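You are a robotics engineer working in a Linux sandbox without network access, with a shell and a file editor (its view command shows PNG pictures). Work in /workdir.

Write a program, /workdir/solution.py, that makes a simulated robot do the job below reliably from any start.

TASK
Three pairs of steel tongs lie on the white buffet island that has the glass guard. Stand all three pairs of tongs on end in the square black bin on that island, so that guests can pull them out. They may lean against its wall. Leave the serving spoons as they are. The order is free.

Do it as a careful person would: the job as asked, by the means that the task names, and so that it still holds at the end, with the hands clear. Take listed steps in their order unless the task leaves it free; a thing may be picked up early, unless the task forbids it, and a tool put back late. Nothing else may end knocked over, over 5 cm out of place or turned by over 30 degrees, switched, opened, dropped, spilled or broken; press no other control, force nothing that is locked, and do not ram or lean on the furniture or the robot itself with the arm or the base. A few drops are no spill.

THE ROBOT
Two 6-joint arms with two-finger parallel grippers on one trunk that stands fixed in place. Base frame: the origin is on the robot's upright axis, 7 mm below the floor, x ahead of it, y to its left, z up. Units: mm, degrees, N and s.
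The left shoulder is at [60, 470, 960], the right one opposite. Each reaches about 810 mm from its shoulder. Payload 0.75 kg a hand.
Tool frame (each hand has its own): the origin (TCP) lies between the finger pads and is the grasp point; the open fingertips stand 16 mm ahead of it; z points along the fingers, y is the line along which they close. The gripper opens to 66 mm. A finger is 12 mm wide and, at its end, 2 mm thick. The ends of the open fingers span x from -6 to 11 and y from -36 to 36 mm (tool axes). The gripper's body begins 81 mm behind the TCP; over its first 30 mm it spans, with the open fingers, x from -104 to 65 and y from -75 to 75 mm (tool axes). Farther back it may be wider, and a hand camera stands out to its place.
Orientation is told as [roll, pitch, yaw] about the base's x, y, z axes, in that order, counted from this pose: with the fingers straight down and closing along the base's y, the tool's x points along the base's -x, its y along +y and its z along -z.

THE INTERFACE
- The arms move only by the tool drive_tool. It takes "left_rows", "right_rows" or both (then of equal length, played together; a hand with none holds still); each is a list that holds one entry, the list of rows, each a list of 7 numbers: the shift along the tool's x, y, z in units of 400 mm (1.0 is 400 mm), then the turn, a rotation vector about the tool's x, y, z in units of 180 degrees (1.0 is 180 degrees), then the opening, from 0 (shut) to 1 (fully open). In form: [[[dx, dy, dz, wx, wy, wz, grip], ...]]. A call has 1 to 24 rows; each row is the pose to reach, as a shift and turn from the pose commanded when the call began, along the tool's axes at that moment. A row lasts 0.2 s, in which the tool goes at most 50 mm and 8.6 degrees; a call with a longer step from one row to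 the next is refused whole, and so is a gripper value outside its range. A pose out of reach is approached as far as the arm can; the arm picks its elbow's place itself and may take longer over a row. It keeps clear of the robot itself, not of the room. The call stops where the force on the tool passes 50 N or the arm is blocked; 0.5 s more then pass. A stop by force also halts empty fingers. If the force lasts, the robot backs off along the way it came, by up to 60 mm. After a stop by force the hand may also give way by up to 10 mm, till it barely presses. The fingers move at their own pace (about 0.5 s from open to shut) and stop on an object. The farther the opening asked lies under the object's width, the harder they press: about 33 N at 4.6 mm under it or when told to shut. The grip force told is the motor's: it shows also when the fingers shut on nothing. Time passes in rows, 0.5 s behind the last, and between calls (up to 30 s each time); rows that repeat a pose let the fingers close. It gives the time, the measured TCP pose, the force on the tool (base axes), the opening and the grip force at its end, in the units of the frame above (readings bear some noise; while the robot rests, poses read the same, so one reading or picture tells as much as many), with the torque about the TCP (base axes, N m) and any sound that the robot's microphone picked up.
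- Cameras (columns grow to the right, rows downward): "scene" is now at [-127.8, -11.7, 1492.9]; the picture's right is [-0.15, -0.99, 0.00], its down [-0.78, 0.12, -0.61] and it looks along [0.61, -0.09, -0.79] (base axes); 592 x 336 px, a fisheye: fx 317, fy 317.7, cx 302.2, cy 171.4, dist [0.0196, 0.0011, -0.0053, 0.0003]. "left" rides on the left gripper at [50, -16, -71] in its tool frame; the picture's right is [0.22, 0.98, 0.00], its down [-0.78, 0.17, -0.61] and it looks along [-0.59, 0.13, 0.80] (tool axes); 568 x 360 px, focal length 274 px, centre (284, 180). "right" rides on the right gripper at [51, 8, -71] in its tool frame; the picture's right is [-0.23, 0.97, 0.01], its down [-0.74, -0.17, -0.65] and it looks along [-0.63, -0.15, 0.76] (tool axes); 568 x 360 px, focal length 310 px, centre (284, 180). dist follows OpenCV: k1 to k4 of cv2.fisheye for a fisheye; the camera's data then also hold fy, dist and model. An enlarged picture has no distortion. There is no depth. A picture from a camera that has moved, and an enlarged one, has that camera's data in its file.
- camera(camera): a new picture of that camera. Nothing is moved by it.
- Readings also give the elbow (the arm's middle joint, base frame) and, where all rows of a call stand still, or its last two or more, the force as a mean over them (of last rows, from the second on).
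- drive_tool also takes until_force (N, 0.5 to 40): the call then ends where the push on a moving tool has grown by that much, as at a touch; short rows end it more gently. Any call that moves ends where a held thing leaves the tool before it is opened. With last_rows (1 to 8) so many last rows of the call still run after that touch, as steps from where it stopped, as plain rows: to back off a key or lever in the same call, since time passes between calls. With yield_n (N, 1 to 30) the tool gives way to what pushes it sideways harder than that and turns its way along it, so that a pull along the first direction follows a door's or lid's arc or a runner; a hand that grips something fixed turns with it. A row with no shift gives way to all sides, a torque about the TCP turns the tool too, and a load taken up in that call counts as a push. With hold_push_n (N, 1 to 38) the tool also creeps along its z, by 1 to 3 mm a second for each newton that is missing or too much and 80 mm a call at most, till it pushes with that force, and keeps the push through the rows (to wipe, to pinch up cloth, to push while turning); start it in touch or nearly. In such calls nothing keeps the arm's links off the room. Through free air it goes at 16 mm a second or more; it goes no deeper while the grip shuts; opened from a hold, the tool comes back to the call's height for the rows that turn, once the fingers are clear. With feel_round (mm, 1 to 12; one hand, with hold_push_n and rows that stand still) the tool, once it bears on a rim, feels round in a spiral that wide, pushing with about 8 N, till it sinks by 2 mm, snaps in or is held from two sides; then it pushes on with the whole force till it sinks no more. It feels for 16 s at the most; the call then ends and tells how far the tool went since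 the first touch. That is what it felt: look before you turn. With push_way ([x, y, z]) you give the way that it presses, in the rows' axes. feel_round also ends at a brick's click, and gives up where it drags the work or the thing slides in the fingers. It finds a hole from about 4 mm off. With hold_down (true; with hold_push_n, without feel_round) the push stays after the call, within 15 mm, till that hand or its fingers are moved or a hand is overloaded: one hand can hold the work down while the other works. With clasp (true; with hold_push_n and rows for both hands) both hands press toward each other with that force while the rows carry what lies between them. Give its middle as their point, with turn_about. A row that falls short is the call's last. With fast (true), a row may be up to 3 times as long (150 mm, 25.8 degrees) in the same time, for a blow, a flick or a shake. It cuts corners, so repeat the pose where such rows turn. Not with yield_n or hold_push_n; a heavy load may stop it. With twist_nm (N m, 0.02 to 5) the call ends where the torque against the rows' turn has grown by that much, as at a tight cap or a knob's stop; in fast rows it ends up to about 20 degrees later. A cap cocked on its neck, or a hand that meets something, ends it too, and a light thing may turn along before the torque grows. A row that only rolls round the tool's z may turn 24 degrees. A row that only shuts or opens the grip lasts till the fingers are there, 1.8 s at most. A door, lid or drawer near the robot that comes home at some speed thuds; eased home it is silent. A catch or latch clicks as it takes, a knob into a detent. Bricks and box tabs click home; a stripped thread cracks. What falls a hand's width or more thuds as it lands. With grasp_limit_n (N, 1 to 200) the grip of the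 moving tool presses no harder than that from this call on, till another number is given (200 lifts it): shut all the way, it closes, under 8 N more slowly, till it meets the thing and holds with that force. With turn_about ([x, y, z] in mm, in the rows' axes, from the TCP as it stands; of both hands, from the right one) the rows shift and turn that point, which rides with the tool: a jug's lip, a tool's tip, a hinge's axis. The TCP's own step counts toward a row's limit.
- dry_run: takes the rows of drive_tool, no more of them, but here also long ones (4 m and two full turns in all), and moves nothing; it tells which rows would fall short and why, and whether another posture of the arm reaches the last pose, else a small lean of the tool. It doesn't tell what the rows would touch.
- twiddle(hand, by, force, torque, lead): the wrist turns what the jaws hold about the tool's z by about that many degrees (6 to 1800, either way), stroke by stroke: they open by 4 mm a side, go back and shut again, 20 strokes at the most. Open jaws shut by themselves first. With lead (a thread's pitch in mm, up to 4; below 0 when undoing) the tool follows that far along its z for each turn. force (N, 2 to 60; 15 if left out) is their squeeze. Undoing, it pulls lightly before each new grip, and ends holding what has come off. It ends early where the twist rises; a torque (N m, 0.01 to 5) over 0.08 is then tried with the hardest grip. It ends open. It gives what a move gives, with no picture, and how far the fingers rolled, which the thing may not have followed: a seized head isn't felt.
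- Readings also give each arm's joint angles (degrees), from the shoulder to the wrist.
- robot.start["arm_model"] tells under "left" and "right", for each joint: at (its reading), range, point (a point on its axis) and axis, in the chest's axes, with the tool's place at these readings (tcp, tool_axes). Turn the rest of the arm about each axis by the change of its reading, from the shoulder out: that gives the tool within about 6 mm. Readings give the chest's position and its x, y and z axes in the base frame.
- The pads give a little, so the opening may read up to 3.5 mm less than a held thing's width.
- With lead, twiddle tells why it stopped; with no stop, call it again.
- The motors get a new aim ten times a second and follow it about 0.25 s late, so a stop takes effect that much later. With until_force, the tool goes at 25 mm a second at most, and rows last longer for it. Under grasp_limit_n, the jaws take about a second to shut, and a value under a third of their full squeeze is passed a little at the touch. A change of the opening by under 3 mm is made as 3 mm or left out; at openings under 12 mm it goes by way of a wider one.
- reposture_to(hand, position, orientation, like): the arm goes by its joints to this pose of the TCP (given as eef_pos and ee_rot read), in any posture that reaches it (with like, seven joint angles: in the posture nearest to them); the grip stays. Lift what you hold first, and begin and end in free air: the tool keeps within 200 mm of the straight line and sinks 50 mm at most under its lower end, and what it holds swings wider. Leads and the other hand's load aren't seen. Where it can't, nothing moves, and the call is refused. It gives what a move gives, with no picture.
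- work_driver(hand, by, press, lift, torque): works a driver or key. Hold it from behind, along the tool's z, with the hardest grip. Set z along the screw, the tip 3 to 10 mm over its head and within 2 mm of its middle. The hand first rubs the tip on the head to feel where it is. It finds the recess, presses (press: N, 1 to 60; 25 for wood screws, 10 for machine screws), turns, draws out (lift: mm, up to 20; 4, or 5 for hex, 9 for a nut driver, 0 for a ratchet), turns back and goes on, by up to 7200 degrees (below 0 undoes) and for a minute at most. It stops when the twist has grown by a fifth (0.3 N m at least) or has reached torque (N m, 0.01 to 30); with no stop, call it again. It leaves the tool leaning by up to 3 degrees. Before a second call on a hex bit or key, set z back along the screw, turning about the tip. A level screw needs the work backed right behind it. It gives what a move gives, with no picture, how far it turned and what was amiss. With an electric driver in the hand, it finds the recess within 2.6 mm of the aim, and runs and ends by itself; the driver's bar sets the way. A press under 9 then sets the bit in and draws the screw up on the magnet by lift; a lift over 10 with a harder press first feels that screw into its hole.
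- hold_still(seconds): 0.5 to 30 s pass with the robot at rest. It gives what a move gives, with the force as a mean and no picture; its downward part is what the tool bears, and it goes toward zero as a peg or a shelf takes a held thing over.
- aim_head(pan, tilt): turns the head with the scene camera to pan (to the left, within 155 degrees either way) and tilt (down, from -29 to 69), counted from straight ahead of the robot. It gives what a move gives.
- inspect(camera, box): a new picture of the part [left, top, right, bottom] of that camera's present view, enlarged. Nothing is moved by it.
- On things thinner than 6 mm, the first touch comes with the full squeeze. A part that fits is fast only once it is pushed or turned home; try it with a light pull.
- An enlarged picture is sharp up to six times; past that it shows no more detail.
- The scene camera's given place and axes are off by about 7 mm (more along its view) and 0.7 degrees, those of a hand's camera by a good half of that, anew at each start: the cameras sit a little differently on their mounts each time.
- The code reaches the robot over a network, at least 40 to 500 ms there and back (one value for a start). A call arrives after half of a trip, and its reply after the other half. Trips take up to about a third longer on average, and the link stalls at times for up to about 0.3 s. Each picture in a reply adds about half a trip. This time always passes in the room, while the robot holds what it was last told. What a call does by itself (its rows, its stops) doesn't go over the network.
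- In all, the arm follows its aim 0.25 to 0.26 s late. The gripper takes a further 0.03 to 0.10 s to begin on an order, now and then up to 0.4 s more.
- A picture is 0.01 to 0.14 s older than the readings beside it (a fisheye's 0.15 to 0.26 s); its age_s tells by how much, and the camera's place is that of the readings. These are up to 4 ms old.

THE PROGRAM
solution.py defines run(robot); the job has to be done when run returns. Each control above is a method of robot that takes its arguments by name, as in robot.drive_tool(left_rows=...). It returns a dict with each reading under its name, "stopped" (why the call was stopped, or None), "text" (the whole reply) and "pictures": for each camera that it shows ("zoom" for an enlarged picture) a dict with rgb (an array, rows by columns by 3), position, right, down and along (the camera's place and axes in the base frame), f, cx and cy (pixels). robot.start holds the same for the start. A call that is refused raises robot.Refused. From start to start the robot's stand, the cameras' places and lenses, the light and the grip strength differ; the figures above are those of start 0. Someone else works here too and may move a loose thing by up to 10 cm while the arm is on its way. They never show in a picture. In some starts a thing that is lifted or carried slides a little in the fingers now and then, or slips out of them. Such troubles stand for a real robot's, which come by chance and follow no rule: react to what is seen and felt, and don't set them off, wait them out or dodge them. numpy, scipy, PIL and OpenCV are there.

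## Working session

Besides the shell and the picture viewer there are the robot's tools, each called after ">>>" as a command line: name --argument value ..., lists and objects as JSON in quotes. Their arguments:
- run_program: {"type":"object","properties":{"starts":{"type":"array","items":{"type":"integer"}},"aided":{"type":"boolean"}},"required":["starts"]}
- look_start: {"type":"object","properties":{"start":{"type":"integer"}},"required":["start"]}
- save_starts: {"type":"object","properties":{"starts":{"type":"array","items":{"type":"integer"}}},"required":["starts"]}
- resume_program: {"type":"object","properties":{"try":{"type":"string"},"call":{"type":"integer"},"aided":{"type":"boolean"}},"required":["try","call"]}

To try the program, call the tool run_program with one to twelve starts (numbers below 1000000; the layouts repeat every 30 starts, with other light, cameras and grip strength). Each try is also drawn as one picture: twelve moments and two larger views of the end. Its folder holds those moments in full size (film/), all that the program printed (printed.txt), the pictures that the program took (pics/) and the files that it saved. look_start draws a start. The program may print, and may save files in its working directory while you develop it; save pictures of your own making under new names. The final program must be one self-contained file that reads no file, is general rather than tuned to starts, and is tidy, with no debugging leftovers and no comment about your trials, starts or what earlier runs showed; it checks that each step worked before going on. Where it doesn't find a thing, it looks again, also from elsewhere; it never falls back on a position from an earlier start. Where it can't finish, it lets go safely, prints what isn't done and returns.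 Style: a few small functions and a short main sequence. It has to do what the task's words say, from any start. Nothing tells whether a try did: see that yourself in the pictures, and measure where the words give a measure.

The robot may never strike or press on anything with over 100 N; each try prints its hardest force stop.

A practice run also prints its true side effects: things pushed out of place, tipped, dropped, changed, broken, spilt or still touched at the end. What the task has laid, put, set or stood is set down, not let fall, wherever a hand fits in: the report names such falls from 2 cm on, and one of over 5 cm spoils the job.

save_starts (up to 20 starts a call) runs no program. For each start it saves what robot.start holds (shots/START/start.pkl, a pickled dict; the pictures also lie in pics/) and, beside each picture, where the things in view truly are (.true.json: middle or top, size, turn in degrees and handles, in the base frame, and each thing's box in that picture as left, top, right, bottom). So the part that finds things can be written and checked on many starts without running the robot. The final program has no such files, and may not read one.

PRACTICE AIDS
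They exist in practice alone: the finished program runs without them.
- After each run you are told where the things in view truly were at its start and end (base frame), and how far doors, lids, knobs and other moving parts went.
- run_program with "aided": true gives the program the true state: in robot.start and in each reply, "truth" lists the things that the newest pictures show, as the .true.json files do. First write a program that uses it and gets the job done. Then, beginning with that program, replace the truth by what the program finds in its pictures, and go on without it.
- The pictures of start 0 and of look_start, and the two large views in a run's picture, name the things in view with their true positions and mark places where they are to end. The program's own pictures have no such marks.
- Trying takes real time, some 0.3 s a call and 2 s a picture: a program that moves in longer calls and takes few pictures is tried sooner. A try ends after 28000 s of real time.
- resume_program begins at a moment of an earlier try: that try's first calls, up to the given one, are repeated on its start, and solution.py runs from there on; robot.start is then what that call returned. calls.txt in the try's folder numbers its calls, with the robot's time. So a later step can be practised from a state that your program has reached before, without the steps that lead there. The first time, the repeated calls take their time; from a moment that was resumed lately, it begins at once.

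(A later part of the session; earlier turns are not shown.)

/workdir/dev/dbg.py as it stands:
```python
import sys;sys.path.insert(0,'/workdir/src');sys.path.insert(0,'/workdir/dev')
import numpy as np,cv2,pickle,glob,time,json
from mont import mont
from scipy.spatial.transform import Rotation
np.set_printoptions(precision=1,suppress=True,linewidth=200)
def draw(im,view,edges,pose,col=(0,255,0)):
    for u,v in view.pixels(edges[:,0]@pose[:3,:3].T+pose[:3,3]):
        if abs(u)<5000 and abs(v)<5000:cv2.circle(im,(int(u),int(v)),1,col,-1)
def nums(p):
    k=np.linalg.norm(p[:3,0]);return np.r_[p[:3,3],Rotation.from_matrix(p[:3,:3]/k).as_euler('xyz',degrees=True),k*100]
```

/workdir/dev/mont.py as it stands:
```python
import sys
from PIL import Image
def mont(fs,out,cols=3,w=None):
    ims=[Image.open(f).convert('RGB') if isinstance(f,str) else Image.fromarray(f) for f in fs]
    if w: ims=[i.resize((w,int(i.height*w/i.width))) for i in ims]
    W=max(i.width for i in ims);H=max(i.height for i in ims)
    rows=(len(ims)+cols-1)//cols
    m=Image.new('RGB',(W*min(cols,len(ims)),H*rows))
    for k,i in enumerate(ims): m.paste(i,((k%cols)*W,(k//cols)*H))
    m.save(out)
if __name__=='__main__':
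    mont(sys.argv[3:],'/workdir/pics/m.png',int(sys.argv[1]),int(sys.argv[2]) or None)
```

>>> run_program --starts '[3,4,5,6,7,8,9,10,11,12,15,16]' --aided true

```text
start 3: the program ran to its end; ended at 293 s after 169 calls; force stops 1, the hardest at 61 N; side effects: none; picture: runs/013_start3/film.png
truly, at the start (base frame, mm): pastry tongs middle [425.0, 83.0, 914.0], turned 42.0 degrees; left peel bin middle [544.0, -32.0, 969.0], turned -49.0 degrees; pastry tongs middle [540.0, 119.0, 914.0], turned 41.0 degrees; pastry tongs middle [673.0, 91.0, 914.0], turned 41.0 degrees; tongs arm middle [443.0, 123.0, 915.0], turned to -0.0 degrees (shut 0.0, open 16.0)
truly, at the end (base frame, mm): pastry tongs middle [584.0, -20.0, 994.0], turned 132.0 degrees; left peel bin middle [544.0, -32.0, 969.0], turned -49.0 degrees; pastry tongs middle [550.0, -40.0, 994.0], turned 144.0 degrees; pastry tongs middle [528.0, -65.0, 994.0], turned 140.0 degrees
truly, parts that move: tongs arm turns from 0 (shut) to 16 (open) degrees: -0 at the start, -0 to -0 on the way, -0 at the end; tongs arm turns from 0 (shut) to 16 (open) degrees: -0 at the start, -0 to -0 on the way, -0 at the end; tongs arm turns from 0 (shut) to 16 (open) degrees: -0 at the start, -0 to -0 on the way, -0 at the end; tongs arm turns from 0 (shut) to 16 (open) degrees: -0 at the start, -0 to -0 on the way, -0 at the end; tongs arm turns from 0 (shut) to 16 (open) degrees: 0.4 at the start, 0.4 to 0.4 on the way, 0.4 at the end; tongs arm turns from 0 (shut) to 16 (open) degrees: -0 at the start, -0 to -0 on the way, -0 at the end; tongs arm turns from 0 (shut) to 16 (open) degrees: -0 at the start, -0 to -0 on the way, -0 at the end; tongs arm turns from 0 (shut) to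 16 (open) degrees: -0 at the start, -0 to -0 on the way, -0 at the end

start 4: the program ran to its end; ended at 278 s after 164 calls; force stops 0; side effects: none; picture: runs/013_start4/film.png
truly, at the start (base frame, mm): pastry tongs middle [409.0, 149.0, 922.0], turned 49.0 degrees; left peel bin middle [524.0, 42.0, 973.0], turned -47.0 degrees; pastry tongs middle [495.0, 203.0, 922.0], turned 49.0 degrees; pastry tongs middle [631.0, 192.0, 922.0], turned 49.0 degrees; tongs arm middle [421.0, 188.0, 924.0], turned to -0.0 degrees (shut 0.0, open 16.0); tongs arm middle [508.0, 243.0, 924.0], turned to -0.0 degrees (shut 0.0, open 16.0)
truly, at the end (base frame, mm): pastry tongs middle [558.0, 53.0, 996.0], turned 143.0 degrees; left peel bin middle [536.0, 26.0, 973.0], turned -40.0 degrees; pastry tongs middle [541.0, 28.0, 996.0], turned 115.0 degrees; pastry tongs middle [522.0, -2.0, 996.0], turned 119.0 degrees
truly, parts that move: tongs arm turns from 0 (shut) to 16 (open) degrees: -0 at the start, -0 to -0 on the way, -0 at the end; tongs arm turns from 0 (shut) to 16 (open) degrees: -0 at the start, -0 to -0 on the way, -0 at the end; tongs arm turns from 0 (shut) to 16 (open) degrees: -0 at the start, -0 to -0 on the way, -0 at the end; tongs arm turns from 0 (shut) to 16 (open) degrees: -0 at the start, -0 to -0 on the way, -0 at the end; tongs arm turns from 0 (shut) to 16 (open) degrees: -0 at the start, -0 to -0 on the way, -0 at the end; tongs arm turns from 0 (shut) to 16 (open) degrees: -0 at the start, -0 to -0 on the way, -0 at the end; tongs arm turns from 0 (shut) to 16 (open) degrees: -0 at the start, -0 to -0 on the way, -0 at the end; tongs arm turns from 0 (shut) to 16 (open) degrees: -0 at the start, -0 to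 -0 on the way, -0 at the end

start 5: the program ran to its end; ended at 379 s after 184 calls; force stops 0; side effects: none; picture: runs/013_start5/film.png
truly, at the start (base frame, mm): pastry tongs middle [436.0, 86.0, 909.0], turned 38.0 degrees; left peel bin middle [532.0, -30.0, 961.0], turned -52.0 degrees; pastry tongs middle [544.0, 126.0, 909.0], turned 38.0 degrees; pastry tongs middle [675.0, 88.0, 909.0], turned 38.0 degrees; tongs arm middle [455.0, 122.0, 910.0], turned to -0.0 degrees (shut 0.0, open 16.0); tongs arm middle [564.0, 163.0, 910.0], turned to -0.0 degrees (shut 0.0, open 16.0)
truly, at the end (base frame, mm): pastry tongs middle [569.0, -14.0, 984.0], turned 132.0 degrees; left peel bin middle [532.0, -30.0, 961.0], turned -52.0 degrees; pastry tongs middle [536.0, -28.0, 984.0], turned 143.0 degrees; pastry tongs middle [518.0, -55.0, 984.0], turned 130.0 degrees
truly, parts that move: tongs arm turns from 0 (shut) to 16 (open) degrees: -0 at the start, -0 to -0 on the way, -0 at the end; tongs arm turns from 0 (shut) to 16 (open) degrees: -0 at the start, -0 to -0 on the way, -0 at the end; tongs arm turns from 0 (shut) to 16 (open) degrees: -0 at the start, -0 to -0 on the way, -0 at the end; tongs arm turns from 0 (shut) to 16 (open) degrees: -0 at the start, -0 to -0 on the way, -0 at the end; tongs arm turns from 0 (shut) to 16 (open) degrees: -0 at the start, -0 to -0 on the way, -0 at the end; tongs arm turns from 0 (shut) to 16 (open) degrees: -0 at the start, -0 to -0 on the way, -0 at the end; tongs arm turns from 0 (shut) to 16 (open) degrees: -0 at the start, -0 to -0 on the way, -0 at the end; tongs arm turns from 0 (shut) to 16 (open) degrees: -0 at the start, -0 to -0 on the way, -0 at the end

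start 6: the program ran to its end; ended at 414 s after 203 calls; force stops 0; side effects: none; picture: runs/013_start6/film.png
truly, at the start (base frame, mm): pastry tongs middle [436.0, 33.0, 916.0], turned 47.0 degrees; left peel bin middle [543.0, -67.0, 964.0], turned -41.0 degrees; pastry tongs middle [517.0, 95.0, 916.0], turned 47.0 degrees; pastry tongs middle [652.0, 78.0, 916.0], turned 47.0 degrees
truly, at the end (base frame, mm): pastry tongs middle [559.0, -59.0, 986.0], turned 143.0 degrees; left peel bin middle [525.0, -69.0, 964.0], turned -46.0 degrees; pastry tongs middle [545.0, -75.0, 986.0], turned 144.0 degrees; pastry tongs middle [525.0, -89.0, 986.0], turned 166.0 degrees
truly, parts that move: tongs arm turns from 0 (shut) to 16 (open) degrees: -0 at the start, -0 to -0 on the way, -0 at the end; tongs arm turns from 0 (shut) to 16 (open) degrees: -0 at the start, -0 to -0 on the way, -0 at the end; tongs arm turns from 0 (shut) to 16 (open) degrees: -0 at the start, -0 to -0 on the way, -0 at the end; tongs arm turns from 0 (shut) to 16 (open) degrees: -0 at the start, -0 to -0 on the way, -0 at the end; tongs arm turns from 0 (shut) to 16 (open) degrees: -0 at the start, -0 to -0 on the way, -0 at the end; tongs arm turns from 0 (shut) to 16 (open) degrees: -0 at the start, -0 to -0 on the way, -0 at the end; tongs arm turns from 0 (shut) to 16 (open) degrees: -0 at the start, -0 to -0 on the way, -0 at the end; tongs arm turns from 0 (shut) to 16 (open) degrees: -0 at the start, -0 to -0 on the way, -0 at the end

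start 7: the program ran to its end; ended at 32 s after 22 calls; force stops 0; side effects: none; picture: runs/013_start7/film.png
truly, at the start (base frame, mm): pastry tongs middle [432.0, -210.0, 919.0], turned 2.0 degrees; left peel bin middle [426.0, -371.0, 972.0], turned -92.0 degrees; pastry tongs middle [519.0, -250.0, 919.0], turned 2.0 degrees; pastry tongs middle [604.0, -356.0, 919.0], turned 2.0 degrees; tongs arm middle [470.0, -191.0, 921.0], turned to -0.0 degrees (shut 0.0, open 16.0); tongs arm middle [557.0, -231.0, 921.0], turned to -0.0 degrees (shut 0.0, open 16.0)
truly, at the end (base frame, mm): pastry tongs middle [432.0, -210.0, 919.0], turned 2.0 degrees; left peel bin middle [426.0, -371.0, 972.0], turned -92.0 degrees; pastry tongs middle [519.0, -250.0, 919.0], turned 2.0 degrees; pastry tongs middle [604.0, -356.0, 919.0], turned 2.0 degrees; tongs arm middle [470.0, -191.0, 921.0], turned to -0.0 degrees (shut 0.0, open 16.0); tongs arm middle [557.0, -231.0, 921.0], turned to -0.0 degrees (shut 0.0, open 16.0); tongs arm middle [642.0, -337.0, 921.0], turned to -0.0 degrees (shut 0.0, open 16.0)
truly, parts that move: tongs arm turns from 0 (shut) to 16 (open) degrees: -0 at the start, -0 to -0 on the way, -0 at the end; tongs arm turns from 0 (shut) to 16 (open) degrees: -0 at the start, -0 to -0 on the way, -0 at the end; tongs arm turns from 0 (shut) to 16 (open) degrees: -0 at the start, -0 to -0 on the way, -0 at the end
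Traceback (most recent call last):
  File "solution.py", line 751, in run
    try: _run(_Spy(robot))
         ~~~~^^^^^^^^^^^^^
  File "solution.py", line 704, in run
    room.find_island()
    ~~~~~~~~~~~~~~~~^^
  File "solution.py", line 399, in find_island
    raise Setback("the island with the black bin wasn't found")
<run_path>.Setback: the island with the black bin wasn't found

start 8: the program ran to its end; ended at 301 s after 159 calls; force stops 0; side effects: none; picture: runs/013_start8/film.png
truly, at the start (base frame, mm): pastry tongs middle [442.0, 77.0, 907.0], turned 45.0 degrees; left peel bin middle [549.0, -13.0, 956.0], turned -31.0 degrees; pastry tongs middle [525.0, 137.0, 907.0], turned 45.0 degrees; pastry tongs middle [658.0, 118.0, 907.0], turned 45.0 degrees; tongs arm middle [456.0, 114.0, 908.0], turned to -0.0 degrees (shut 0.0, open 16.0); tongs arm middle [538.0, 174.0, 908.0], turned to -0.0 degrees (shut 0.0, open 16.0)
truly, at the end (base frame, mm): pastry tongs middle [577.0, 7.0, 977.0], turned 148.0 degrees; left peel bin middle [549.0, -13.0, 956.0], turned -31.0 degrees; pastry tongs middle [564.0, -12.0, 978.0], turned 148.0 degrees; pastry tongs middle [536.0, -33.0, 977.0], turned 144.0 degrees
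truly, parts that move: tongs arm turns from 0 (shut) to 16 (open) degrees: -0 at the start, -0 to -0 on the way, -0 at the end; tongs arm turns from 0 (shut) to 16 (open) degrees: -0 at the start, -0 to -0 on the way, -0 at the end; tongs arm turns from 0 (shut) to 16 (open) degrees: -0 at the start, -0 to -0 on the way, -0 at the end; tongs arm turns from 0 (shut) to 16 (open) degrees: -0 at the start, -0 to -0 on the way, -0 at the end; tongs arm turns from 0 (shut) to 16 (open) degrees: -0 at the start, -0 to -0 on the way, -0 at the end; tongs arm turns from 0 (shut) to 16 (open) degrees: -0 at the start, -0 to -0 on the way, -0 at the end; tongs arm turns from 0 (shut) to 16 (open) degrees: -0 at the start, -0 to -0 on the way, -0 at the end; tongs arm turns from 0 (shut) to 16 (open) degrees: -0 at the start, -0 to -0 on the way, -0 at the end

start 9: the program ran to its end; ended at 422 s after 196 calls; force stops 1, the hardest at 50 N; side effects: none; picture: runs/013_start9/film.png
truly, at the start (base frame, mm): pastry tongs middle [425.0, 48.0, 907.0], turned 39.0 degrees; left peel bin middle [517.0, -60.0, 954.0], turned -61.0 degrees; pastry tongs middle [514.0, 98.0, 907.0], turned 39.0 degrees; pastry tongs middle [645.0, 63.0, 907.0], turned 39.0 degrees; tongs arm middle [442.0, 82.0, 908.0], turned to -0.0 degrees (shut 0.0, open 16.0); tongs arm middle [531.0, 132.0, 908.0], turned to -0.0 degrees (shut 0.0, open 16.0)
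truly, at the end (base frame, mm): pastry tongs middle [551.0, -69.0, 975.0], turned 131.0 degrees; left peel bin middle [502.0, -65.0, 954.0], turned -58.0 degrees; pastry tongs middle [521.0, -76.0, 975.0], turned 124.0 degrees; pastry tongs middle [495.0, -90.0, 975.0], turned 124.0 degrees
truly, parts that move: tongs arm turns from 0 (shut) to 16 (open) degrees: -0 at the start, -0 to -0 on the way, -0 at the end; tongs arm turns from 0 (shut) to 16 (open) degrees: -0 at the start, -0 to -0 on the way, -0 at the end; tongs arm turns from 0 (shut) to 16 (open) degrees: -0 at the start, -0 to -0 on the way, -0 at the end; tongs arm turns from 0 (shut) to 16 (open) degrees: -0 at the start, -0 to -0 on the way, -0 at the end; tongs arm turns from 0 (shut) to 16 (open) degrees: -0 at the start, -0 to -0 on the way, -0 at the end; tongs arm turns from 0 (shut) to 16 (open) degrees: -0 at the start, -0 to -0 on the way, -0 at the end; tongs arm turns from 0 (shut) to 16 (open) degrees: -0 at the start, -0 to -0 on the way, -0 at the end; tongs arm turns from 0 (shut) to 16 (open) degrees: -0 at the start, -0 to -0 on the way, -0 at the end

start 10: the program ran to its end; ended at 310 s after 170 calls; force stops 0; side effects: none; picture: runs/013_start10/film.png
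truly, at the start (base frame, mm): pastry tongs middle [422.0, 22.0, 909.0], turned 46.0 degrees; left peel bin middle [556.0, -88.0, 964.0], turned -41.0 degrees; pastry tongs middle [534.0, 66.0, 909.0], turned 46.0 degrees; pastry tongs middle [669.0, 48.0, 909.0], turned 46.0 degrees
truly, at the end (base frame, mm): pastry tongs middle [587.0, -77.0, 989.0], turned 143.0 degrees; left peel bin middle [556.0, -88.0, 964.0], turned -41.0 degrees; pastry tongs middle [567.0, -100.0, 989.0], turned 143.0 degrees; pastry tongs middle [550.0, -118.0, 989.0], turned 141.0 degrees
truly, parts that move: tongs arm turns from 0 (shut) to 16 (open) degrees: -0 at the start, -0 to -0 on the way, -0 at the end; tongs arm turns from 0 (shut) to 16 (open) degrees: -0 at the start, -0 to -0 on the way, -0 at the end; tongs arm turns from 0 (shut) to 16 (open) degrees: -0 at the start, -0 to -0 on the way, -0 at the end; tongs arm turns from 0 (shut) to 16 (open) degrees: -0 at the start, -0 to -0 on the way, -0 at the end; tongs arm turns from 0 (shut) to 16 (open) degrees: -0 at the start, -0 to -0 on the way, -0 at the end; tongs arm turns from 0 (shut) to 16 (open) degrees: -0 at the start, -0 to -0 on the way, -0 at the end; tongs arm turns from 0 (shut) to 16 (open) degrees: -0 at the start, -0 to -0 on the way, -0 at the end; tongs arm turns from 0 (shut) to 16 (open) degrees: -0 at the start, -0 to -0 on the way, -0 at the end

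start 11: the program ran to its end; ended at 352 s after 163 calls; force stops 0; side effects: none; picture: runs/013_start11/film.png
truly, at the start (base frame, mm): pastry tongs middle [431.0, 150.0, 913.0], turned 42.0 degrees; left peel bin middle [532.0, 36.0, 964.0], turned -35.0 degrees; pastry tongs middle [520.0, 190.0, 913.0], turned 42.0 degrees; pastry tongs middle [654.0, 164.0, 913.0], turned 42.0 degrees; tongs arm middle [447.0, 187.0, 914.0], turned to -0.0 degrees (shut 0.0, open 16.0); tongs arm middle [536.0, 227.0, 914.0], turned to -0.0 degrees (shut 0.0, open 16.0)
truly, at the end (base frame, mm): pastry tongs middle [552.0, 69.0, 986.0], turned 142.0 degrees; left peel bin middle [532.0, 36.0, 964.0], turned -35.0 degrees; pastry tongs middle [529.0, 41.0, 986.0], turned 149.0 degrees; pastry tongs middle [512.0, 17.0, 987.0], turned 149.0 degrees
truly, parts that move: tongs arm turns from 0 (shut) to 16 (open) degrees: -0 at the start, -0 to -0 on the way, -0 at the end; tongs arm turns from 0 (shut) to 16 (open) degrees: -0 at the start, -0 to -0 on the way, -0 at the end; tongs arm turns from 0 (shut) to 16 (open) degrees: -0 at the start, -0 to -0 on the way, -0 at the end; tongs arm turns from 0 (shut) to 16 (open) degrees: -0 at the start, -0 to -0 on the way, -0 at the end; tongs arm turns from 0 (shut) to 16 (open) degrees: -0 at the start, -0 to -0 on the way, -0 at the end; tongs arm turns from 0 (shut) to 16 (open) degrees: -0 at the start, -0 to -0 on the way, -0 at the end; tongs arm turns from 0 (shut) to 16 (open) degrees: -0 at the start, -0 to -0 on the way, -0 at the end; tongs arm turns from 0 (shut) to 16 (open) degrees: -0 at the start, -0 to -0 on the way, -0 at the end

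start 12: the program ran to its end; ended at 325 s after 172 calls; force stops 0; side effects: none; picture: runs/013_start12/film.png
truly, at the start (base frame, mm): pastry tongs middle [433.0, 55.0, 918.0], turned 44.0 degrees; left peel bin middle [540.0, -67.0, 971.0], turned -45.0 degrees; pastry tongs middle [523.0, 82.0, 918.0], turned 44.0 degrees; pastry tongs middle [658.0, 60.0, 918.0], turned 44.0 degrees
truly, at the end (base frame, mm): pastry tongs middle [580.0, -56.0, 995.0], turned 131.0 degrees; left peel bin middle [540.0, -67.0, 971.0], turned -45.0 degrees; pastry tongs middle [559.0, -71.0, 996.0], turned 131.0 degrees; pastry tongs middle [520.0, -87.0, 995.0], turned 120.0 degrees
truly, parts that move: tongs arm turns from 0 (shut) to 16 (open) degrees: -0 at the start, -0 to -0 on the way, -0 at the end; tongs arm turns from 0 (shut) to 16 (open) degrees: -0 at the start, -0 to -0 on the way, -0 at the end; tongs arm turns from 0 (shut) to 16 (open) degrees: -0 at the start, -0 to -0 on the way, -0 at the end; tongs arm turns from 0 (shut) to 16 (open) degrees: -0 at the start, -0 to -0 on the way, -0 at the end; tongs arm turns from 0 (shut) to 16 (open) degrees: -0 at the start, -0 to -0 on the way, -0 at the end; tongs arm turns from 0 (shut) to 16 (open) degrees: -0 at the start, -0 to -0 on the way, -0 at the end; tongs arm turns from 0 (shut) to 16 (open) degrees: -0 at the start, -0 to -0 on the way, -0 at the end; tongs arm turns from 0 (shut) to 16 (open) degrees: -0 at the start, -0 to -0 on the way, -0 at the end

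start 15: the program ran to its end; ended at 318 s after 158 calls; force stops 0; side effects: none; picture: runs/013_start15/film.png
truly, at the start (base frame, mm): pastry tongs middle [398.0, 103.0, 906.0], turned 44.0 degrees; left peel bin middle [501.0, 9.0, 955.0], turned -43.0 degrees; pastry tongs middle [490.0, 165.0, 906.0], turned 44.0 degrees; pastry tongs middle [625.0, 143.0, 906.0], turned 44.0 degrees; tongs arm middle [413.0, 139.0, 907.0], turned to -0.0 degrees (shut 0.0, open 16.0); tongs arm middle [506.0, 202.0, 907.0], turned to -0.0 degrees (shut 0.0, open 16.0)
truly, at the end (base frame, mm): pastry tongs middle [529.0, 37.0, 977.0], turned 137.0 degrees; left peel bin middle [501.0, 9.0, 955.0], turned -43.0 degrees; pastry tongs middle [516.0, 5.0, 977.0], turned 145.0 degrees; pastry tongs middle [498.0, -17.0, 978.0], turned 141.0 degrees
truly, parts that move: tongs arm turns from 0 (shut) to 16 (open) degrees: -0 at the start, -0 to -0 on the way, -0 at the end; tongs arm turns from 0 (shut) to 16 (open) degrees: -0 at the start, -0 to -0 on the way, -0 at the end; tongs arm turns from 0 (shut) to 16 (open) degrees: -0 at the start, -0 to -0 on the way, -0 at the end; tongs arm turns from 0 (shut) to 16 (open) degrees: -0 at the start, -0 to -0 on the way, -0 at the end; tongs arm turns from 0 (shut) to 16 (open) degrees: -0 at the start, -0 to -0 on the way, -0 at the end; tongs arm turns from 0 (shut) to 16 (open) degrees: -0 at the start, -0 to -0 on the way, -0 at the end; tongs arm turns from 0 (shut) to 16 (open) degrees: -0 at the start, -0 to -0 on the way, -0 at the end; tongs arm turns from 0 (shut) to 16 (open) degrees: -0 at the start, -0 to -0 on the way, -0 at the end

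start 16: the program ran to its end; ended at 322 s after 187 calls; force stops 0; side effects: none; picture: runs/013_start16/film.png
truly, at the start (base frame, mm): pastry tongs middle [406.0, 163.0, 906.0], turned 48.0 degrees; left peel bin middle [512.0, 56.0, 955.0], turned -45.0 degrees; pastry tongs middle [490.0, 212.0, 906.0], turned 48.0 degrees; pastry tongs middle [626.0, 199.0, 906.0], turned 48.0 degrees; tongs arm middle [419.0, 201.0, 907.0], turned to -0.0 degrees (shut 0.0, open 16.0); tongs arm middle [503.0, 250.0, 907.0], turned to -0.0 degrees (shut 0.0, open 16.0)
truly, at the end (base frame, mm): pastry tongs middle [544.0, 69.0, 977.0], turned 141.0 degrees; left peel bin middle [512.0, 56.0, 955.0], turned -45.0 degrees; pastry tongs middle [516.0, 59.0, 977.0], turned 138.0 degrees; pastry tongs middle [544.0, 35.0, 965.0], turned 133.0 degrees
truly, parts that move: tongs arm turns from 0 (shut) to 16 (open) degrees: -0 at the start, -0 to -0 on the way, -0 at the end; tongs arm turns from 0 (shut) to 16 (open) degrees: -0 at the start, -0 to -0 on the way, -0 at the end; tongs arm turns from 0 (shut) to 16 (open) degrees: -0 at the start, -0 to -0 on the way, -0 at the end; tongs arm turns from 0 (shut) to 16 (open) degrees: 0.1 at the start, 0.1 to 0.1 on the way, 0.1 at the end; tongs arm turns from 0 (shut) to 16 (open) degrees: -0 at the start, -0 to -0 on the way, -0 at the end; tongs arm turns from 0 (shut) to 16 (open) degrees: 0.8 at the start, 0.8 to 0.8 on the way, 0.8 at the end; tongs arm turns from 0 (shut) to 16 (open) degrees: -0 at the start, -0 to -0 on the way, -0 at the end; tongs arm turns from 0 (shut) to 16 (open) degrees: -0 at the start, -0 to -0 on the way, -0 at the end
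```

```bash
cd /workdir; cat runs/013_start7/out.txt | head -12; cat dev/sh.py; cat dev/calls.py; cd dev; python3 sh.py 3 600 island '013_start7'
```

```text
  2 fingers left [-7 -4 4] 0.79
  4 fingers right [0 2 -2] 0.71
  7 island [-281 289 898 0 0 -87 100] 0.26 bin [49 -387 900 0 0 90 80] 0.33
 10 island [266 1088 900 0 0 22 100] 0.26 bin [626 1323 900 0 0 30 110] 0.28
 13 island [348 -50 898 0 0 -87 100] 0.39 bin [452 -387 900 0 0 89 98] 0.70
 16 island [258 609 893 0 0 3 100] 0.27 bin [859 1050 900 0 0 139 110] 0.26
 19 island [108 -984 905 0 0 -71 100] 0.32 bin [330 -962 900 0 0 76 98] 0.24
 22 island [2591 -1593 896 0 0 40 100] 0.42 bin [2600 -1521 900 0 0 27 92] 0.31
 22 Traceback (most recent call last):
  File "solution.py", line 751, in run
    try: _run(_Spy(robot))
         ~~~~^^^^^^^^^^^^^
# sh.py COLS WIDTH pattern run [run...] : montage of the annotated pictures
from dbg import *
import re
dec=lambda b:cv2.imdecode(np.frombuffer(b,np.uint8),1)
if __name__=='__main__':
    ims=[]
    for r in sys.argv[4:]:
      for d in sorted(glob.glob(f'/workdir/runs/{r}')):
        for n,k,rep in pickle.load(open(d+'/log.pkl','rb'))[1]:
            for tag,b,*_ in rep.get('shown',[]):
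                if re.search(sys.argv[3].lstrip('='),tag):
                    im=dec(b)
                    if sys.argv[3][0]=='=':im=dec(list(rep['pictures'].values())[0]['rgb']);cv2.putText(im,tag,(4,22),0,.8,(255,255,0),2)
                    cv2.putText(im,d.split('start')[1],(4,48),0,.8,(255,255,0),2);ims.append(im)
    mont(ims,'/workdir/pics/m.png',int(sys.argv[1]),int(sys.argv[2]) or None)
from dbg import *
st,C=pickle.load(open(f'/workdir/runs/{sys.argv[1]}/log.pkl','rb'))
for i in range(int(sys.argv[2]),int(sys.argv[3])+1):
    n,k,r=C[i-1]
    if n!='drive_tool':
        print(i,n,*[(t['name'][:8],t['centre'],t.get('tilt'),t.get('now')) for t in r.get('truth',[]) if 'tongs' in t['name'] and len(sys.argv)>4]);continue
    h='left' if 'left_rows' in k else 'right';rows=np.array(k[h+'_rows'][0]);R=Rotation.from_euler('xyz',r[h+'_ee_rot'],degrees=True).as_matrix()@np.diag([-1,1,-1])
    print(i,h[0],r['clock'],len(rows),'cmd',R@rows[-1,:3]*400,'pos',r[h+'_eef_pos'],'F',r[h+'_ft_force'],'w',r[h+'_grip_width'],np.round(r[h+'_joint angles'])[[0,1,3,4,5,6]].astype(int),(r['stopped'] or '')[:18])
```

View /workdir/pics/m.png

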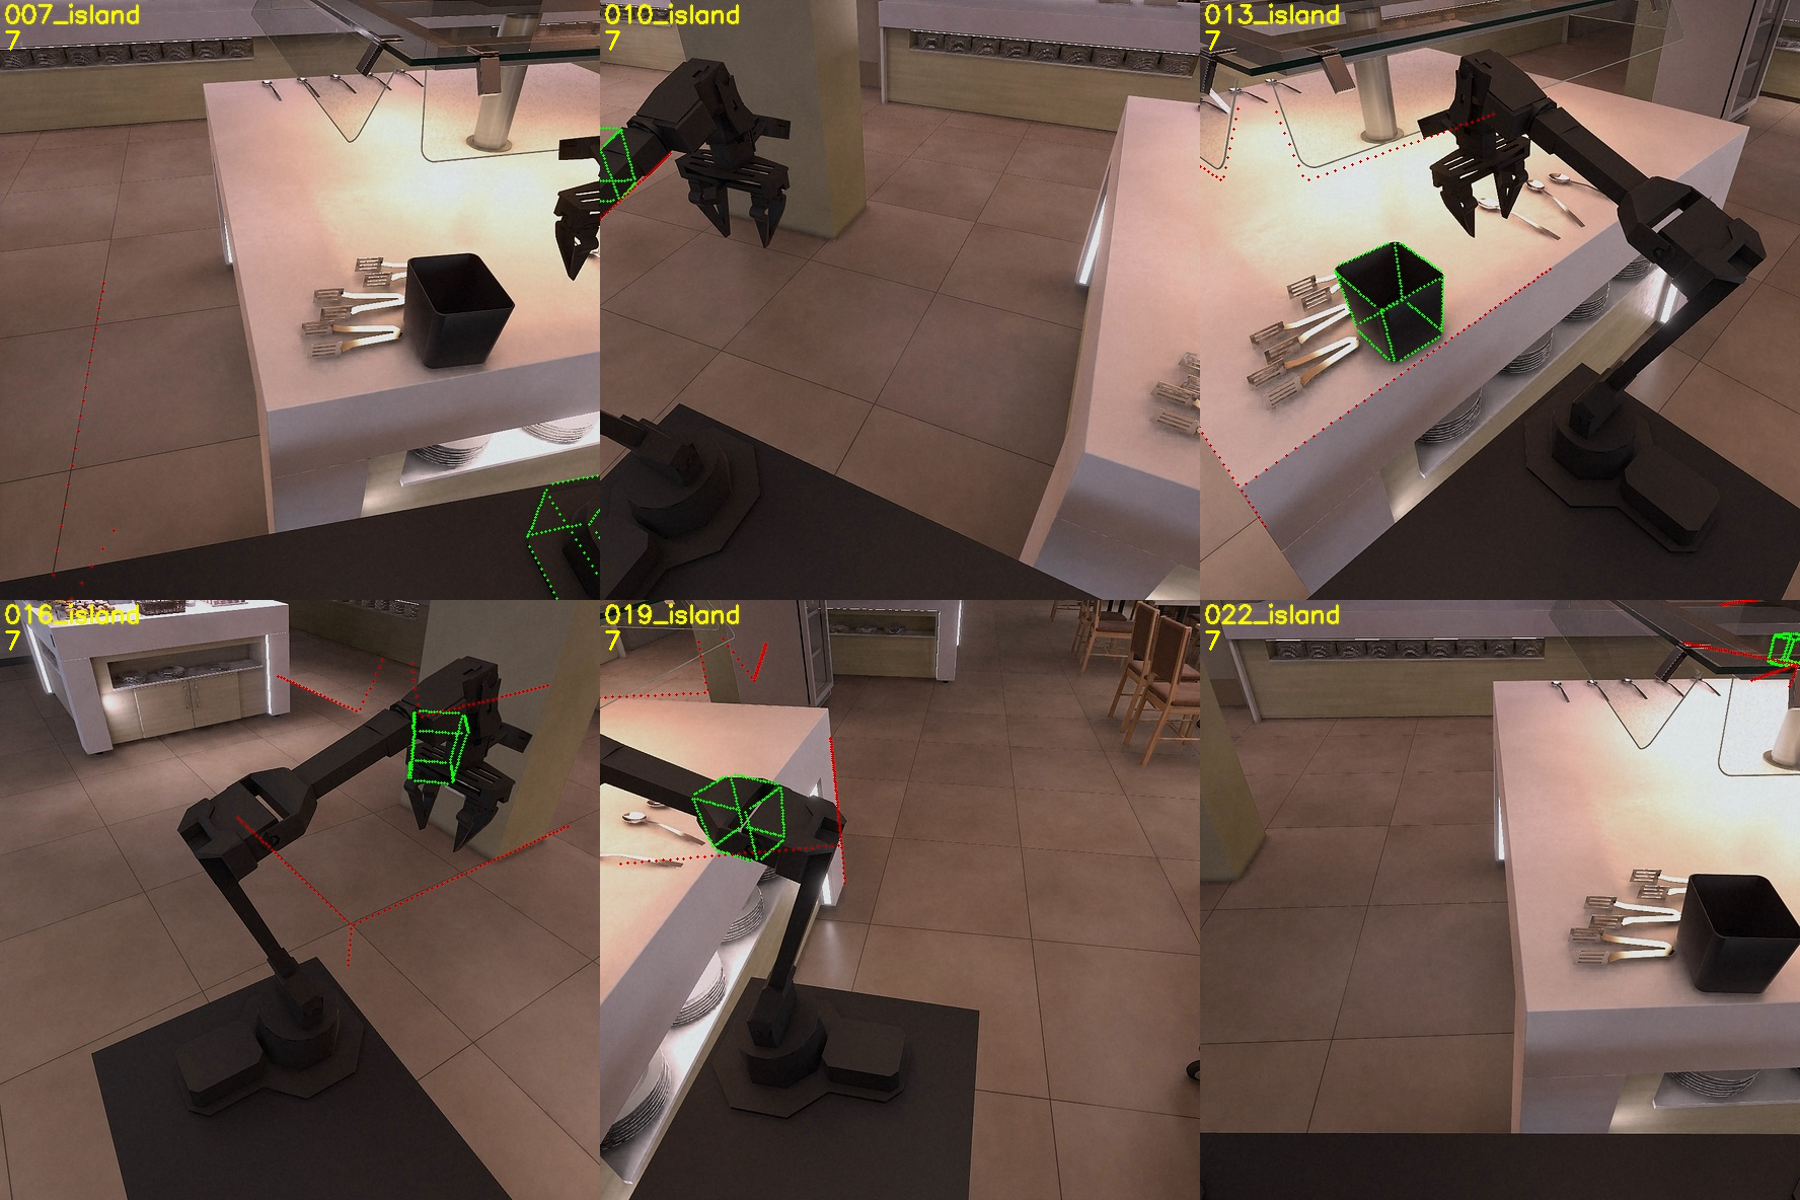

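```bash
cd /workdir; cat dev/dbg.py; for s in 3 4 5 6 8 9 10 11 12 15 16; do echo "== $s"; grep -E "SETBACK|lowered|in hand| S |stand plan|shift plan" runs/013_start$s/out.txt | cut -c1-150; done
```

```text
import sys;sys.path.insert(0,'/workdir/src');sys.path.insert(0,'/workdir/dev')
import numpy as np,cv2,pickle,glob,time,json
from mont import mont
from scipy.spatial.transform import Rotation
np.set_printoptions(precision=1,suppress=True,linewidth=200)
def draw(im,view,edges,pose,col=(0,255,0)):
    for u,v in view.pixels(edges[:,0]@pose[:3,:3].T+pose[:3,3]):
        if abs(u)<5000 and abs(v)<5000:cv2.circle(im,(int(u),int(v)),1,col,-1)
def nums(p):
    k=np.linalg.norm(p[:3,0]);return np.r_[p[:3,3],Rotation.from_matrix(p[:3,:3]/k).as_euler('xyz',degrees=True),k*100]
== 3
  8 shift plan left [0 0 62 0 91 -46 -87 1] [25 17]
  8 shift plan right [0 16 42 38 70 32 -33 0] [7 2]
 22    ! S stops so far: 1, the hardest at 61 N|stopped in row 1 (left hand): the force on the tool passed its limit at 61 N (the readings are from af
 34 lowered [2 -1 -2]
 36 stand plan right [-1 -32 0 -5 13 0] 10
 39 in hand [-2 -1 2 2 1 2 100] 0.47 18
 40 stand plan right [-1 -32 0 -6 13 0] 10
 50 lowered [2 0 2]
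 57 shift plan left [-1 0 62 15 80 46 -86 -2] [24 22]
 57 shift plan right [-1 40 42 -20 -24 137 -14 0] [-63 -29]
 88 lowered [1 1 -4]
 92 stand plan right [0 -4 0 -6 11 0] 6
 96 in hand [-12 0 -2 4 0 0 100] 0.45 17
 97 stand plan right [0 -3 0 -6 8 0] 5
107 lowered [2 0 -5]
114 shift plan left [-1 0 62 45 179 129 -86 -1] [24 21]
143 lowered [0 0 -3]
147 stand plan right [-2 26 0 0 1 1] 13
150 in hand [1 4 0 3 -5 0 100] 0.37 18
151 stand plan right [-1 26 0 0 5 0] 14
162 lowered [2 1 0]
== 4
 11 shift plan left [0 0 60 0 77 4 -60 -1] [24 13]
 11 shift plan right [0 40 42 39 -17 68 -44 -2] [5 -11]
 37 lowered [1 0 1]
 40 stand plan right [-2 -32 0 0 12 0] 5
 44 in hand [-9 -4 -1 0 -4 3 100] 0.48 17
 45 stand plan right [1 -32 0 1 11 0] 5
 54 lowered [-1 2 7]
 61 shift plan left [0 0 62 5 39 86 -90 -2] [24 17]
 86 lowered [1 1 2]
 88 stand plan right [1 -4 0 2 7 2] 7
 92 in hand [-13 -4 -5 1 -1 2 100] 0.44 16
 93 stand plan right [-1 -4 0 0 8 0] 5
103 lowered [2 1 3]
110 shift plan left [-1 -1 60 44 152 175 -93 -1] [24 16]
138 lowered [0 0 2]
140 stand plan right [-2 26 0 0 5 0] 9
145 in hand [-5 -1 -1 1 -2 1 100] 0.49 17
146 stand plan right [-16 28 0 0 6 0] 5
157 lowered [-1 1 0]
== 5
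  8 shift plan left [-1 0 62 2 101 -46 -82 1] [24 17]
  8 shift plan right [1 15 50 40 87 35 -32 0] [5 3]
 25 shift plan left [-1 0 61 0 -11 2 6 -2] [24 15]
 25 shift plan right [1 -40 42 55 -24 -5 0 -1] [-22 11]
 52 lowered [0 0 -2]
 56 stand plan right [-3 -32 0 -6 11 0] 9
 60 in hand [-10 8 5 1 1 -5 100] 0.44 17
 61 stand plan right [-4 -32 0 -6 8 0] 6
 69 lowered [3 2 6]
 76 shift plan left [0 0 62 3 80 61 -83 -2] [24 20]
 76 shift plan right [0 40 42 -23 -13 138 -15 0] [-76 -38]
104 lowered [2 1 0]
107 stand plan right [-3 -4 0 -5 7 0] 10
111 in hand [-9 9 9 4 1 -5 100] 0.39 17
112 stand plan right [-4 -4 0 -6 4 9] 10
124 lowered [1 0 4]
131 shift plan left [-1 0 61 44 186 140 -86 -1] [25 20]
157 lowered [1 1 -4]
160 stand plan right [-6 26 0 0 0 2] 12
164 in hand [-10 9 6 4 1 -6 100] 0.41 17
165 stand plan right [-1 26 0 0 0 0] 8
177 lowered [0 0 3]
== 6
  8 shift plan left [-1 0 62 2 130 -40 -90 1] [24 19]
  8 shift plan right [0 14 55 38 92 4 -44 1] [17 15]
 34 lowered [0 0 -1]
 37 stand plan right [8 -32 0 -6 8 0] 8
 41 in hand [-2 2 4 0 -20 -1 100] 0.47 16
 42 stand plan right [10 -32 0 3 12 0] 12
 55 lowered [0 1 -2]
 62 shift plan left [-1 0 62 6 65 20 -95 -1] [25 23]
 62 shift plan right [0 40 42 13 102 188 -22 0] [-15 -2]
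 92 lowered [0 1 -3]
 95 stand plan right [12 -3 0 3 0 7] 5
 98 in hand [-15 4 3 1 4 2 100] 0.37 15
 99 stand plan right [8 -1 0 -1 0 7] 5
109 lowered [1 0 1]
116 shift plan left [-1 0 59 43 184 127 -94 -1] [24 22]
144 lowered [0 1 0]
147    ! S stopped in row 1 (right hand): the held thing left the tool; the commanded pose is now the measured one
147 stand plan right [8 28 0 0 0 0] 5
151 in hand [-4 8 8 -4 -10 7 100] 0.09 0.00
152 stand plan right [7 26 0 0 0 2] 6
163 lowered [-1 0 -36]
163 SETBACK the tongs slipped out
177 lowered [0 0 -1]
180 stand plan right [25 26 0 0 0 0] 7
184 in hand [-7 0 7 2 4 1 100] 0.38 16
185 stand plan right [30 26 0 0 0 0] 6
196 lowered [0 1 -9]
== 8
  8 shift plan left [-1 0 62 4 129 -38 -89 1] [24 19]
  8 shift plan right [0 22 49 39 95 43 -31 0] [10 8]
 33 lowered [-2 2 0]
 35 stand plan right [13 -32 0 -5 11 0] 7
 38 in hand [-4 0 -1 1 3 0 100] 0.48 16
 39 stand plan right [13 -32 0 -6 10 0] 5
 48 lowered [1 1 1]
 55 shift plan left [-1 0 62 12 57 54 -91 -2] [25 22]
 55 shift plan right [-1 40 42 -16 -11 157 -15 1] [-72 -33]
 82 lowered [0 0 -3]
 85 stand plan right [14 -4 0 -5 8 0] 9
 89 in hand [-6 1 0 0 2 3 100] 0.44 16
 90 stand plan right [12 -4 0 -6 7 0] 9
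 98 lowered [0 0 1]
105 shift plan left [-1 8 62 24 161 139 -94 -1] [24 22]
134 lowered [1 0 -4]
137 stand plan right [1 26 0 0 0 0] 9
141 in hand [-3 1 3 3 -2 0 100] 0.46 16
142 stand plan right [5 26 0 0 0 0] 11
152 lowered [-1 0 -6]
== 9
  8 shift plan left [0 0 62 4 130 -40 -90 1] [24 19]
  8 shift plan right [0 13 50 34 106 36 -36 1] [12 8]
 32 lowered [2 1 -1]
 34    ! S stopped in row 3 (right hand): the held thing left the tool; the commanded pose is now the measured one
 34 stand plan right [-13 -32 0 -6 4 0] 7
 37 in hand [0 6 3 0 1 -1 100] -0.04 0.00
 38 stand plan right [-13 -32 0 -6 3 0] 7
 47 lowered [1 1 -29]
 47 SETBACK the tongs slipped out
 60 lowered [-1 1 0]
 63 stand plan right [-11 -32 0 -6 1 0] 7
 67 in hand [-6 2 -1 0 -7 -3 100] 0.48 16
 68 stand plan right [-10 -32 0 -5 4 0] 9
 80 lowered [0 -1 4]
 87 shift plan left [-1 0 62 6 61 22 -92 -1] [25 22]
 87 shift plan right [1 40 42 22 126 190 -24 0] [0 0]
105    ! S stops so far: 1, the hardest at 50 N|stopped in row 1 (left hand): the force on the tool passed its limit at 50 N (the readings are from af
120 lowered [0 0 -1]
123 stand plan right [-11 -4 0 -5 0 0] 5
126 in hand [-6 1 0 0 -5 -2 100] 0.38 15
127 stand plan right [-12 -4 0 -5 0 0] 5
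137 lowered [1 -1 0]
144 shift plan left [0 0 62 42 209 118 -87 -2] [25 22]
144 shift plan right [-1 40 42 -7 9 176 -16 2] [-128 -91]
171 lowered [1 0 0]
174 stand plan right [-12 26 0 0 0 0] 11
179 in hand [-1 4 2 1 -4 -2 100] 0.36 16
180 stand plan right [-12 26 0 0 0 0] 11
189 lowered [1 1 -3]
== 10
  8 shift plan left [0 0 53 0 92 -66 -92 1] [25 18]
  8 shift plan right [1 6 42 35 60 -19 -54 2] [20 13]
 36 lowered [1 1 -4]
 39 stand plan right [9 -32 0 -5 11 0] 11
 43 in hand [-5 -2 -7 -2 -19 3 100] 0.50 18
 44 stand plan right [11 -32 0 2 14 0] 14
 58 lowered [0 1 1]
 65 shift plan left [0 0 62 7 117 33 -89 -1] [24 23]
 65 shift plan right [1 40 52 15 133 180 -16 1] [5 -6]
 90 lowered [0 1 -2]
 93 stand plan right [11 0 0 0 0 0] 5
 97 in hand [-7 -1 -4 1 -4 0 100] 0.40 18
 98 stand plan right [11 0 0 0 2 0] 5
108 lowered [-1 1 -3]
115 shift plan left [-1 0 62 45 202 95 -93 -1] [24 23]
143 lowered [1 1 -4]
146 stand plan right [10 27 0 0 0 0] 5
150 in hand [-7 1 -4 1 1 1 100] 0.43 18
151 stand plan right [10 27 0 0 0 1] 5
163 lowered [1 0 -7]
== 11
  8 shift plan left [-1 0 61 0 67 7 -57 2] [21 10]
  8 shift plan right [1 40 42 36 -35 95 -23 -2] [5 -20]
 33 lowered [1 0 -2]
 35 stand plan right [4 -30 0 0 11 0] 5
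 38 in hand [-8 7 5 2 5 -2 100] 0.38 18
 39 stand plan right [12 -32 0 9 0 0] 7
 49 lowered [1 -1 5]
 56 shift plan left [-1 0 62 10 25 91 -83 -2] [22 11]
 84 lowered [1 -1 -3]
 85    ! S heard: thud|stopped in row 5 (right hand): the held thing left the tool; the commanded pose is now the measured one
 87 stand plan right [12 -2 0 9 0 26] 5
 93 in hand [-11 6 7 2 5 1 100] 0.40 17
 94 stand plan right [9 0 0 4 0 26] 5
103 lowered [1 1 2]
110 shift plan left [-1 0 61 25 146 184 -84 -2] [20 11]
139 lowered [0 1 -1]
142 stand plan right [9 27 0 5 0 14] 5
145 in hand [-5 7 7 3 2 -1 100] 0.39 17
146 stand plan right [7 27 0 2 0 15] 5
156 lowered [1 0 0]
== 12
  8 shift plan left [-1 0 62 0 100 -39 -90 1] [24 18]
  8 shift plan right [0 14 42 36 68 14 -50 0] [16 13]
 37 lowered [1 1 -1]
 40 stand plan right [5 -32 0 -6 10 0] 10
 44 in hand [-8 -2 -4 1 1 1 100] 0.45 17
 45 stand plan right [2 -32 0 -6 8 0] 8
 55 lowered [-1 1 6]
 62 shift plan left [-1 0 62 15 75 14 -94 -2] [25 23]
 62 shift plan right [1 40 46 16 113 178 -18 0] [2 -5]
 92 lowered [1 1 -3]
 96 stand plan right [-5 -4 0 -5 5 0] 8
100 in hand [-5 -3 -3 1 -1 0 100] 0.42 17
101 stand plan right [-6 -4 0 -6 5 0] 7
111 lowered [1 1 2]
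118 shift plan left [-1 0 62 45 201 103 -90 -2] [24 23]
118 shift plan right [-1 40 42 0 19 171 -18 2] [-134 -98]
145 lowered [1 -1 -2]
148 stand plan right [-11 26 0 0 0 0] 11
152 in hand [-1 -1 1 2 -3 -1 100] 0.40 17
153 stand plan right [-10 26 0 0 0 0] 12
165 lowered [0 0 -1]
== 15
  8 shift plan left [-1 0 62 4 90 -26 -57 2] [22 16]
  8 shift plan right [1 40 43 42 96 41 -30 -1] [6 4]
 33 lowered [1 1 2]
 36 stand plan right [0 -32 0 -6 11 0] 8
 40 in hand [-1 6 7 -1 2 -3 100] 0.40 16
 41 stand plan right [-2 -32 0 -6 9 0] 8
 50 lowered [1 -1 3]
 57 shift plan left [0 0 62 11 55 66 -87 -2] [25 20]
 57 shift plan right [0 40 42 -21 -45 137 -20 -1] [-91 -28]
 83 lowered [0 1 -3]
 85 stand plan right [-7 -4 0 -3 5 0] 7
 89 in hand [-11 4 5 0 3 -3 100] 0.38 16
 90 stand plan right [-9 -4 0 -6 4 0] 6
 99 lowered [1 -1 0]
106 shift plan left [-1 0 45 28 174 164 -89 -2] [22 20]
132 lowered [-1 1 -4]
136 stand plan right [-8 26 0 0 0 0] 9
139 in hand [-10 7 1 2 1 -3 100] 0.45 16
140 stand plan right [1 26 0 0 0 0] 7
151 lowered [1 -1 -1]
== 16
  8 shift plan left [0 0 62 1 76 6 -59 -1] [22 12]
  8 shift plan right [1 40 45 38 -20 78 -40 -2] [5 -13]
 18    ! S stopped in row 1 (left hand): the held thing left the tool; the commanded pose is now the measured one
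 18 SETBACK stopped in row 1 (left hand): the held thing left the tool; the commanded pose is now the measured one
 22 shift plan left [0 0 62 12 30 -139 -101 -1] [14 14]
 22 shift plan right [1 36 62 34 35 -10 -71 -2] [-5 -15]
 50 lowered [0 1 -2]
 53 stand plan right [-3 -32 0 -1 10 0] 5
 57 in hand [1 1 0 -1 2 1 100] 0.37 16
 58 stand plan right [-3 -30 0 -3 10 0] 5
 66 lowered [0 -1 5]
 74 shift plan left [-1 0 62 8 45 91 -86 -2] [24 14]
102 lowered [3 0 -6]
105 stand plan right [-2 -4 0 -1 8 0] 9
109 in hand [-3 1 3 2 0 -1 100] 0.35 16
110 stand plan right [-3 -4 0 -2 8 0] 8
120 lowered [2 1 -5]
128 shift plan left [-1 0 62 24 161 187 -87 -1] [21 12]
157 lowered [0 0 -4]
161 stand plan right [-2 26 0 0 3 0] 9
166 in hand [4 3 2 -4 -7 7 100] 0.07 16
167 stand plan right [-2 26 0 0 8 0] 9
180 lowered [1 2 -26]
```

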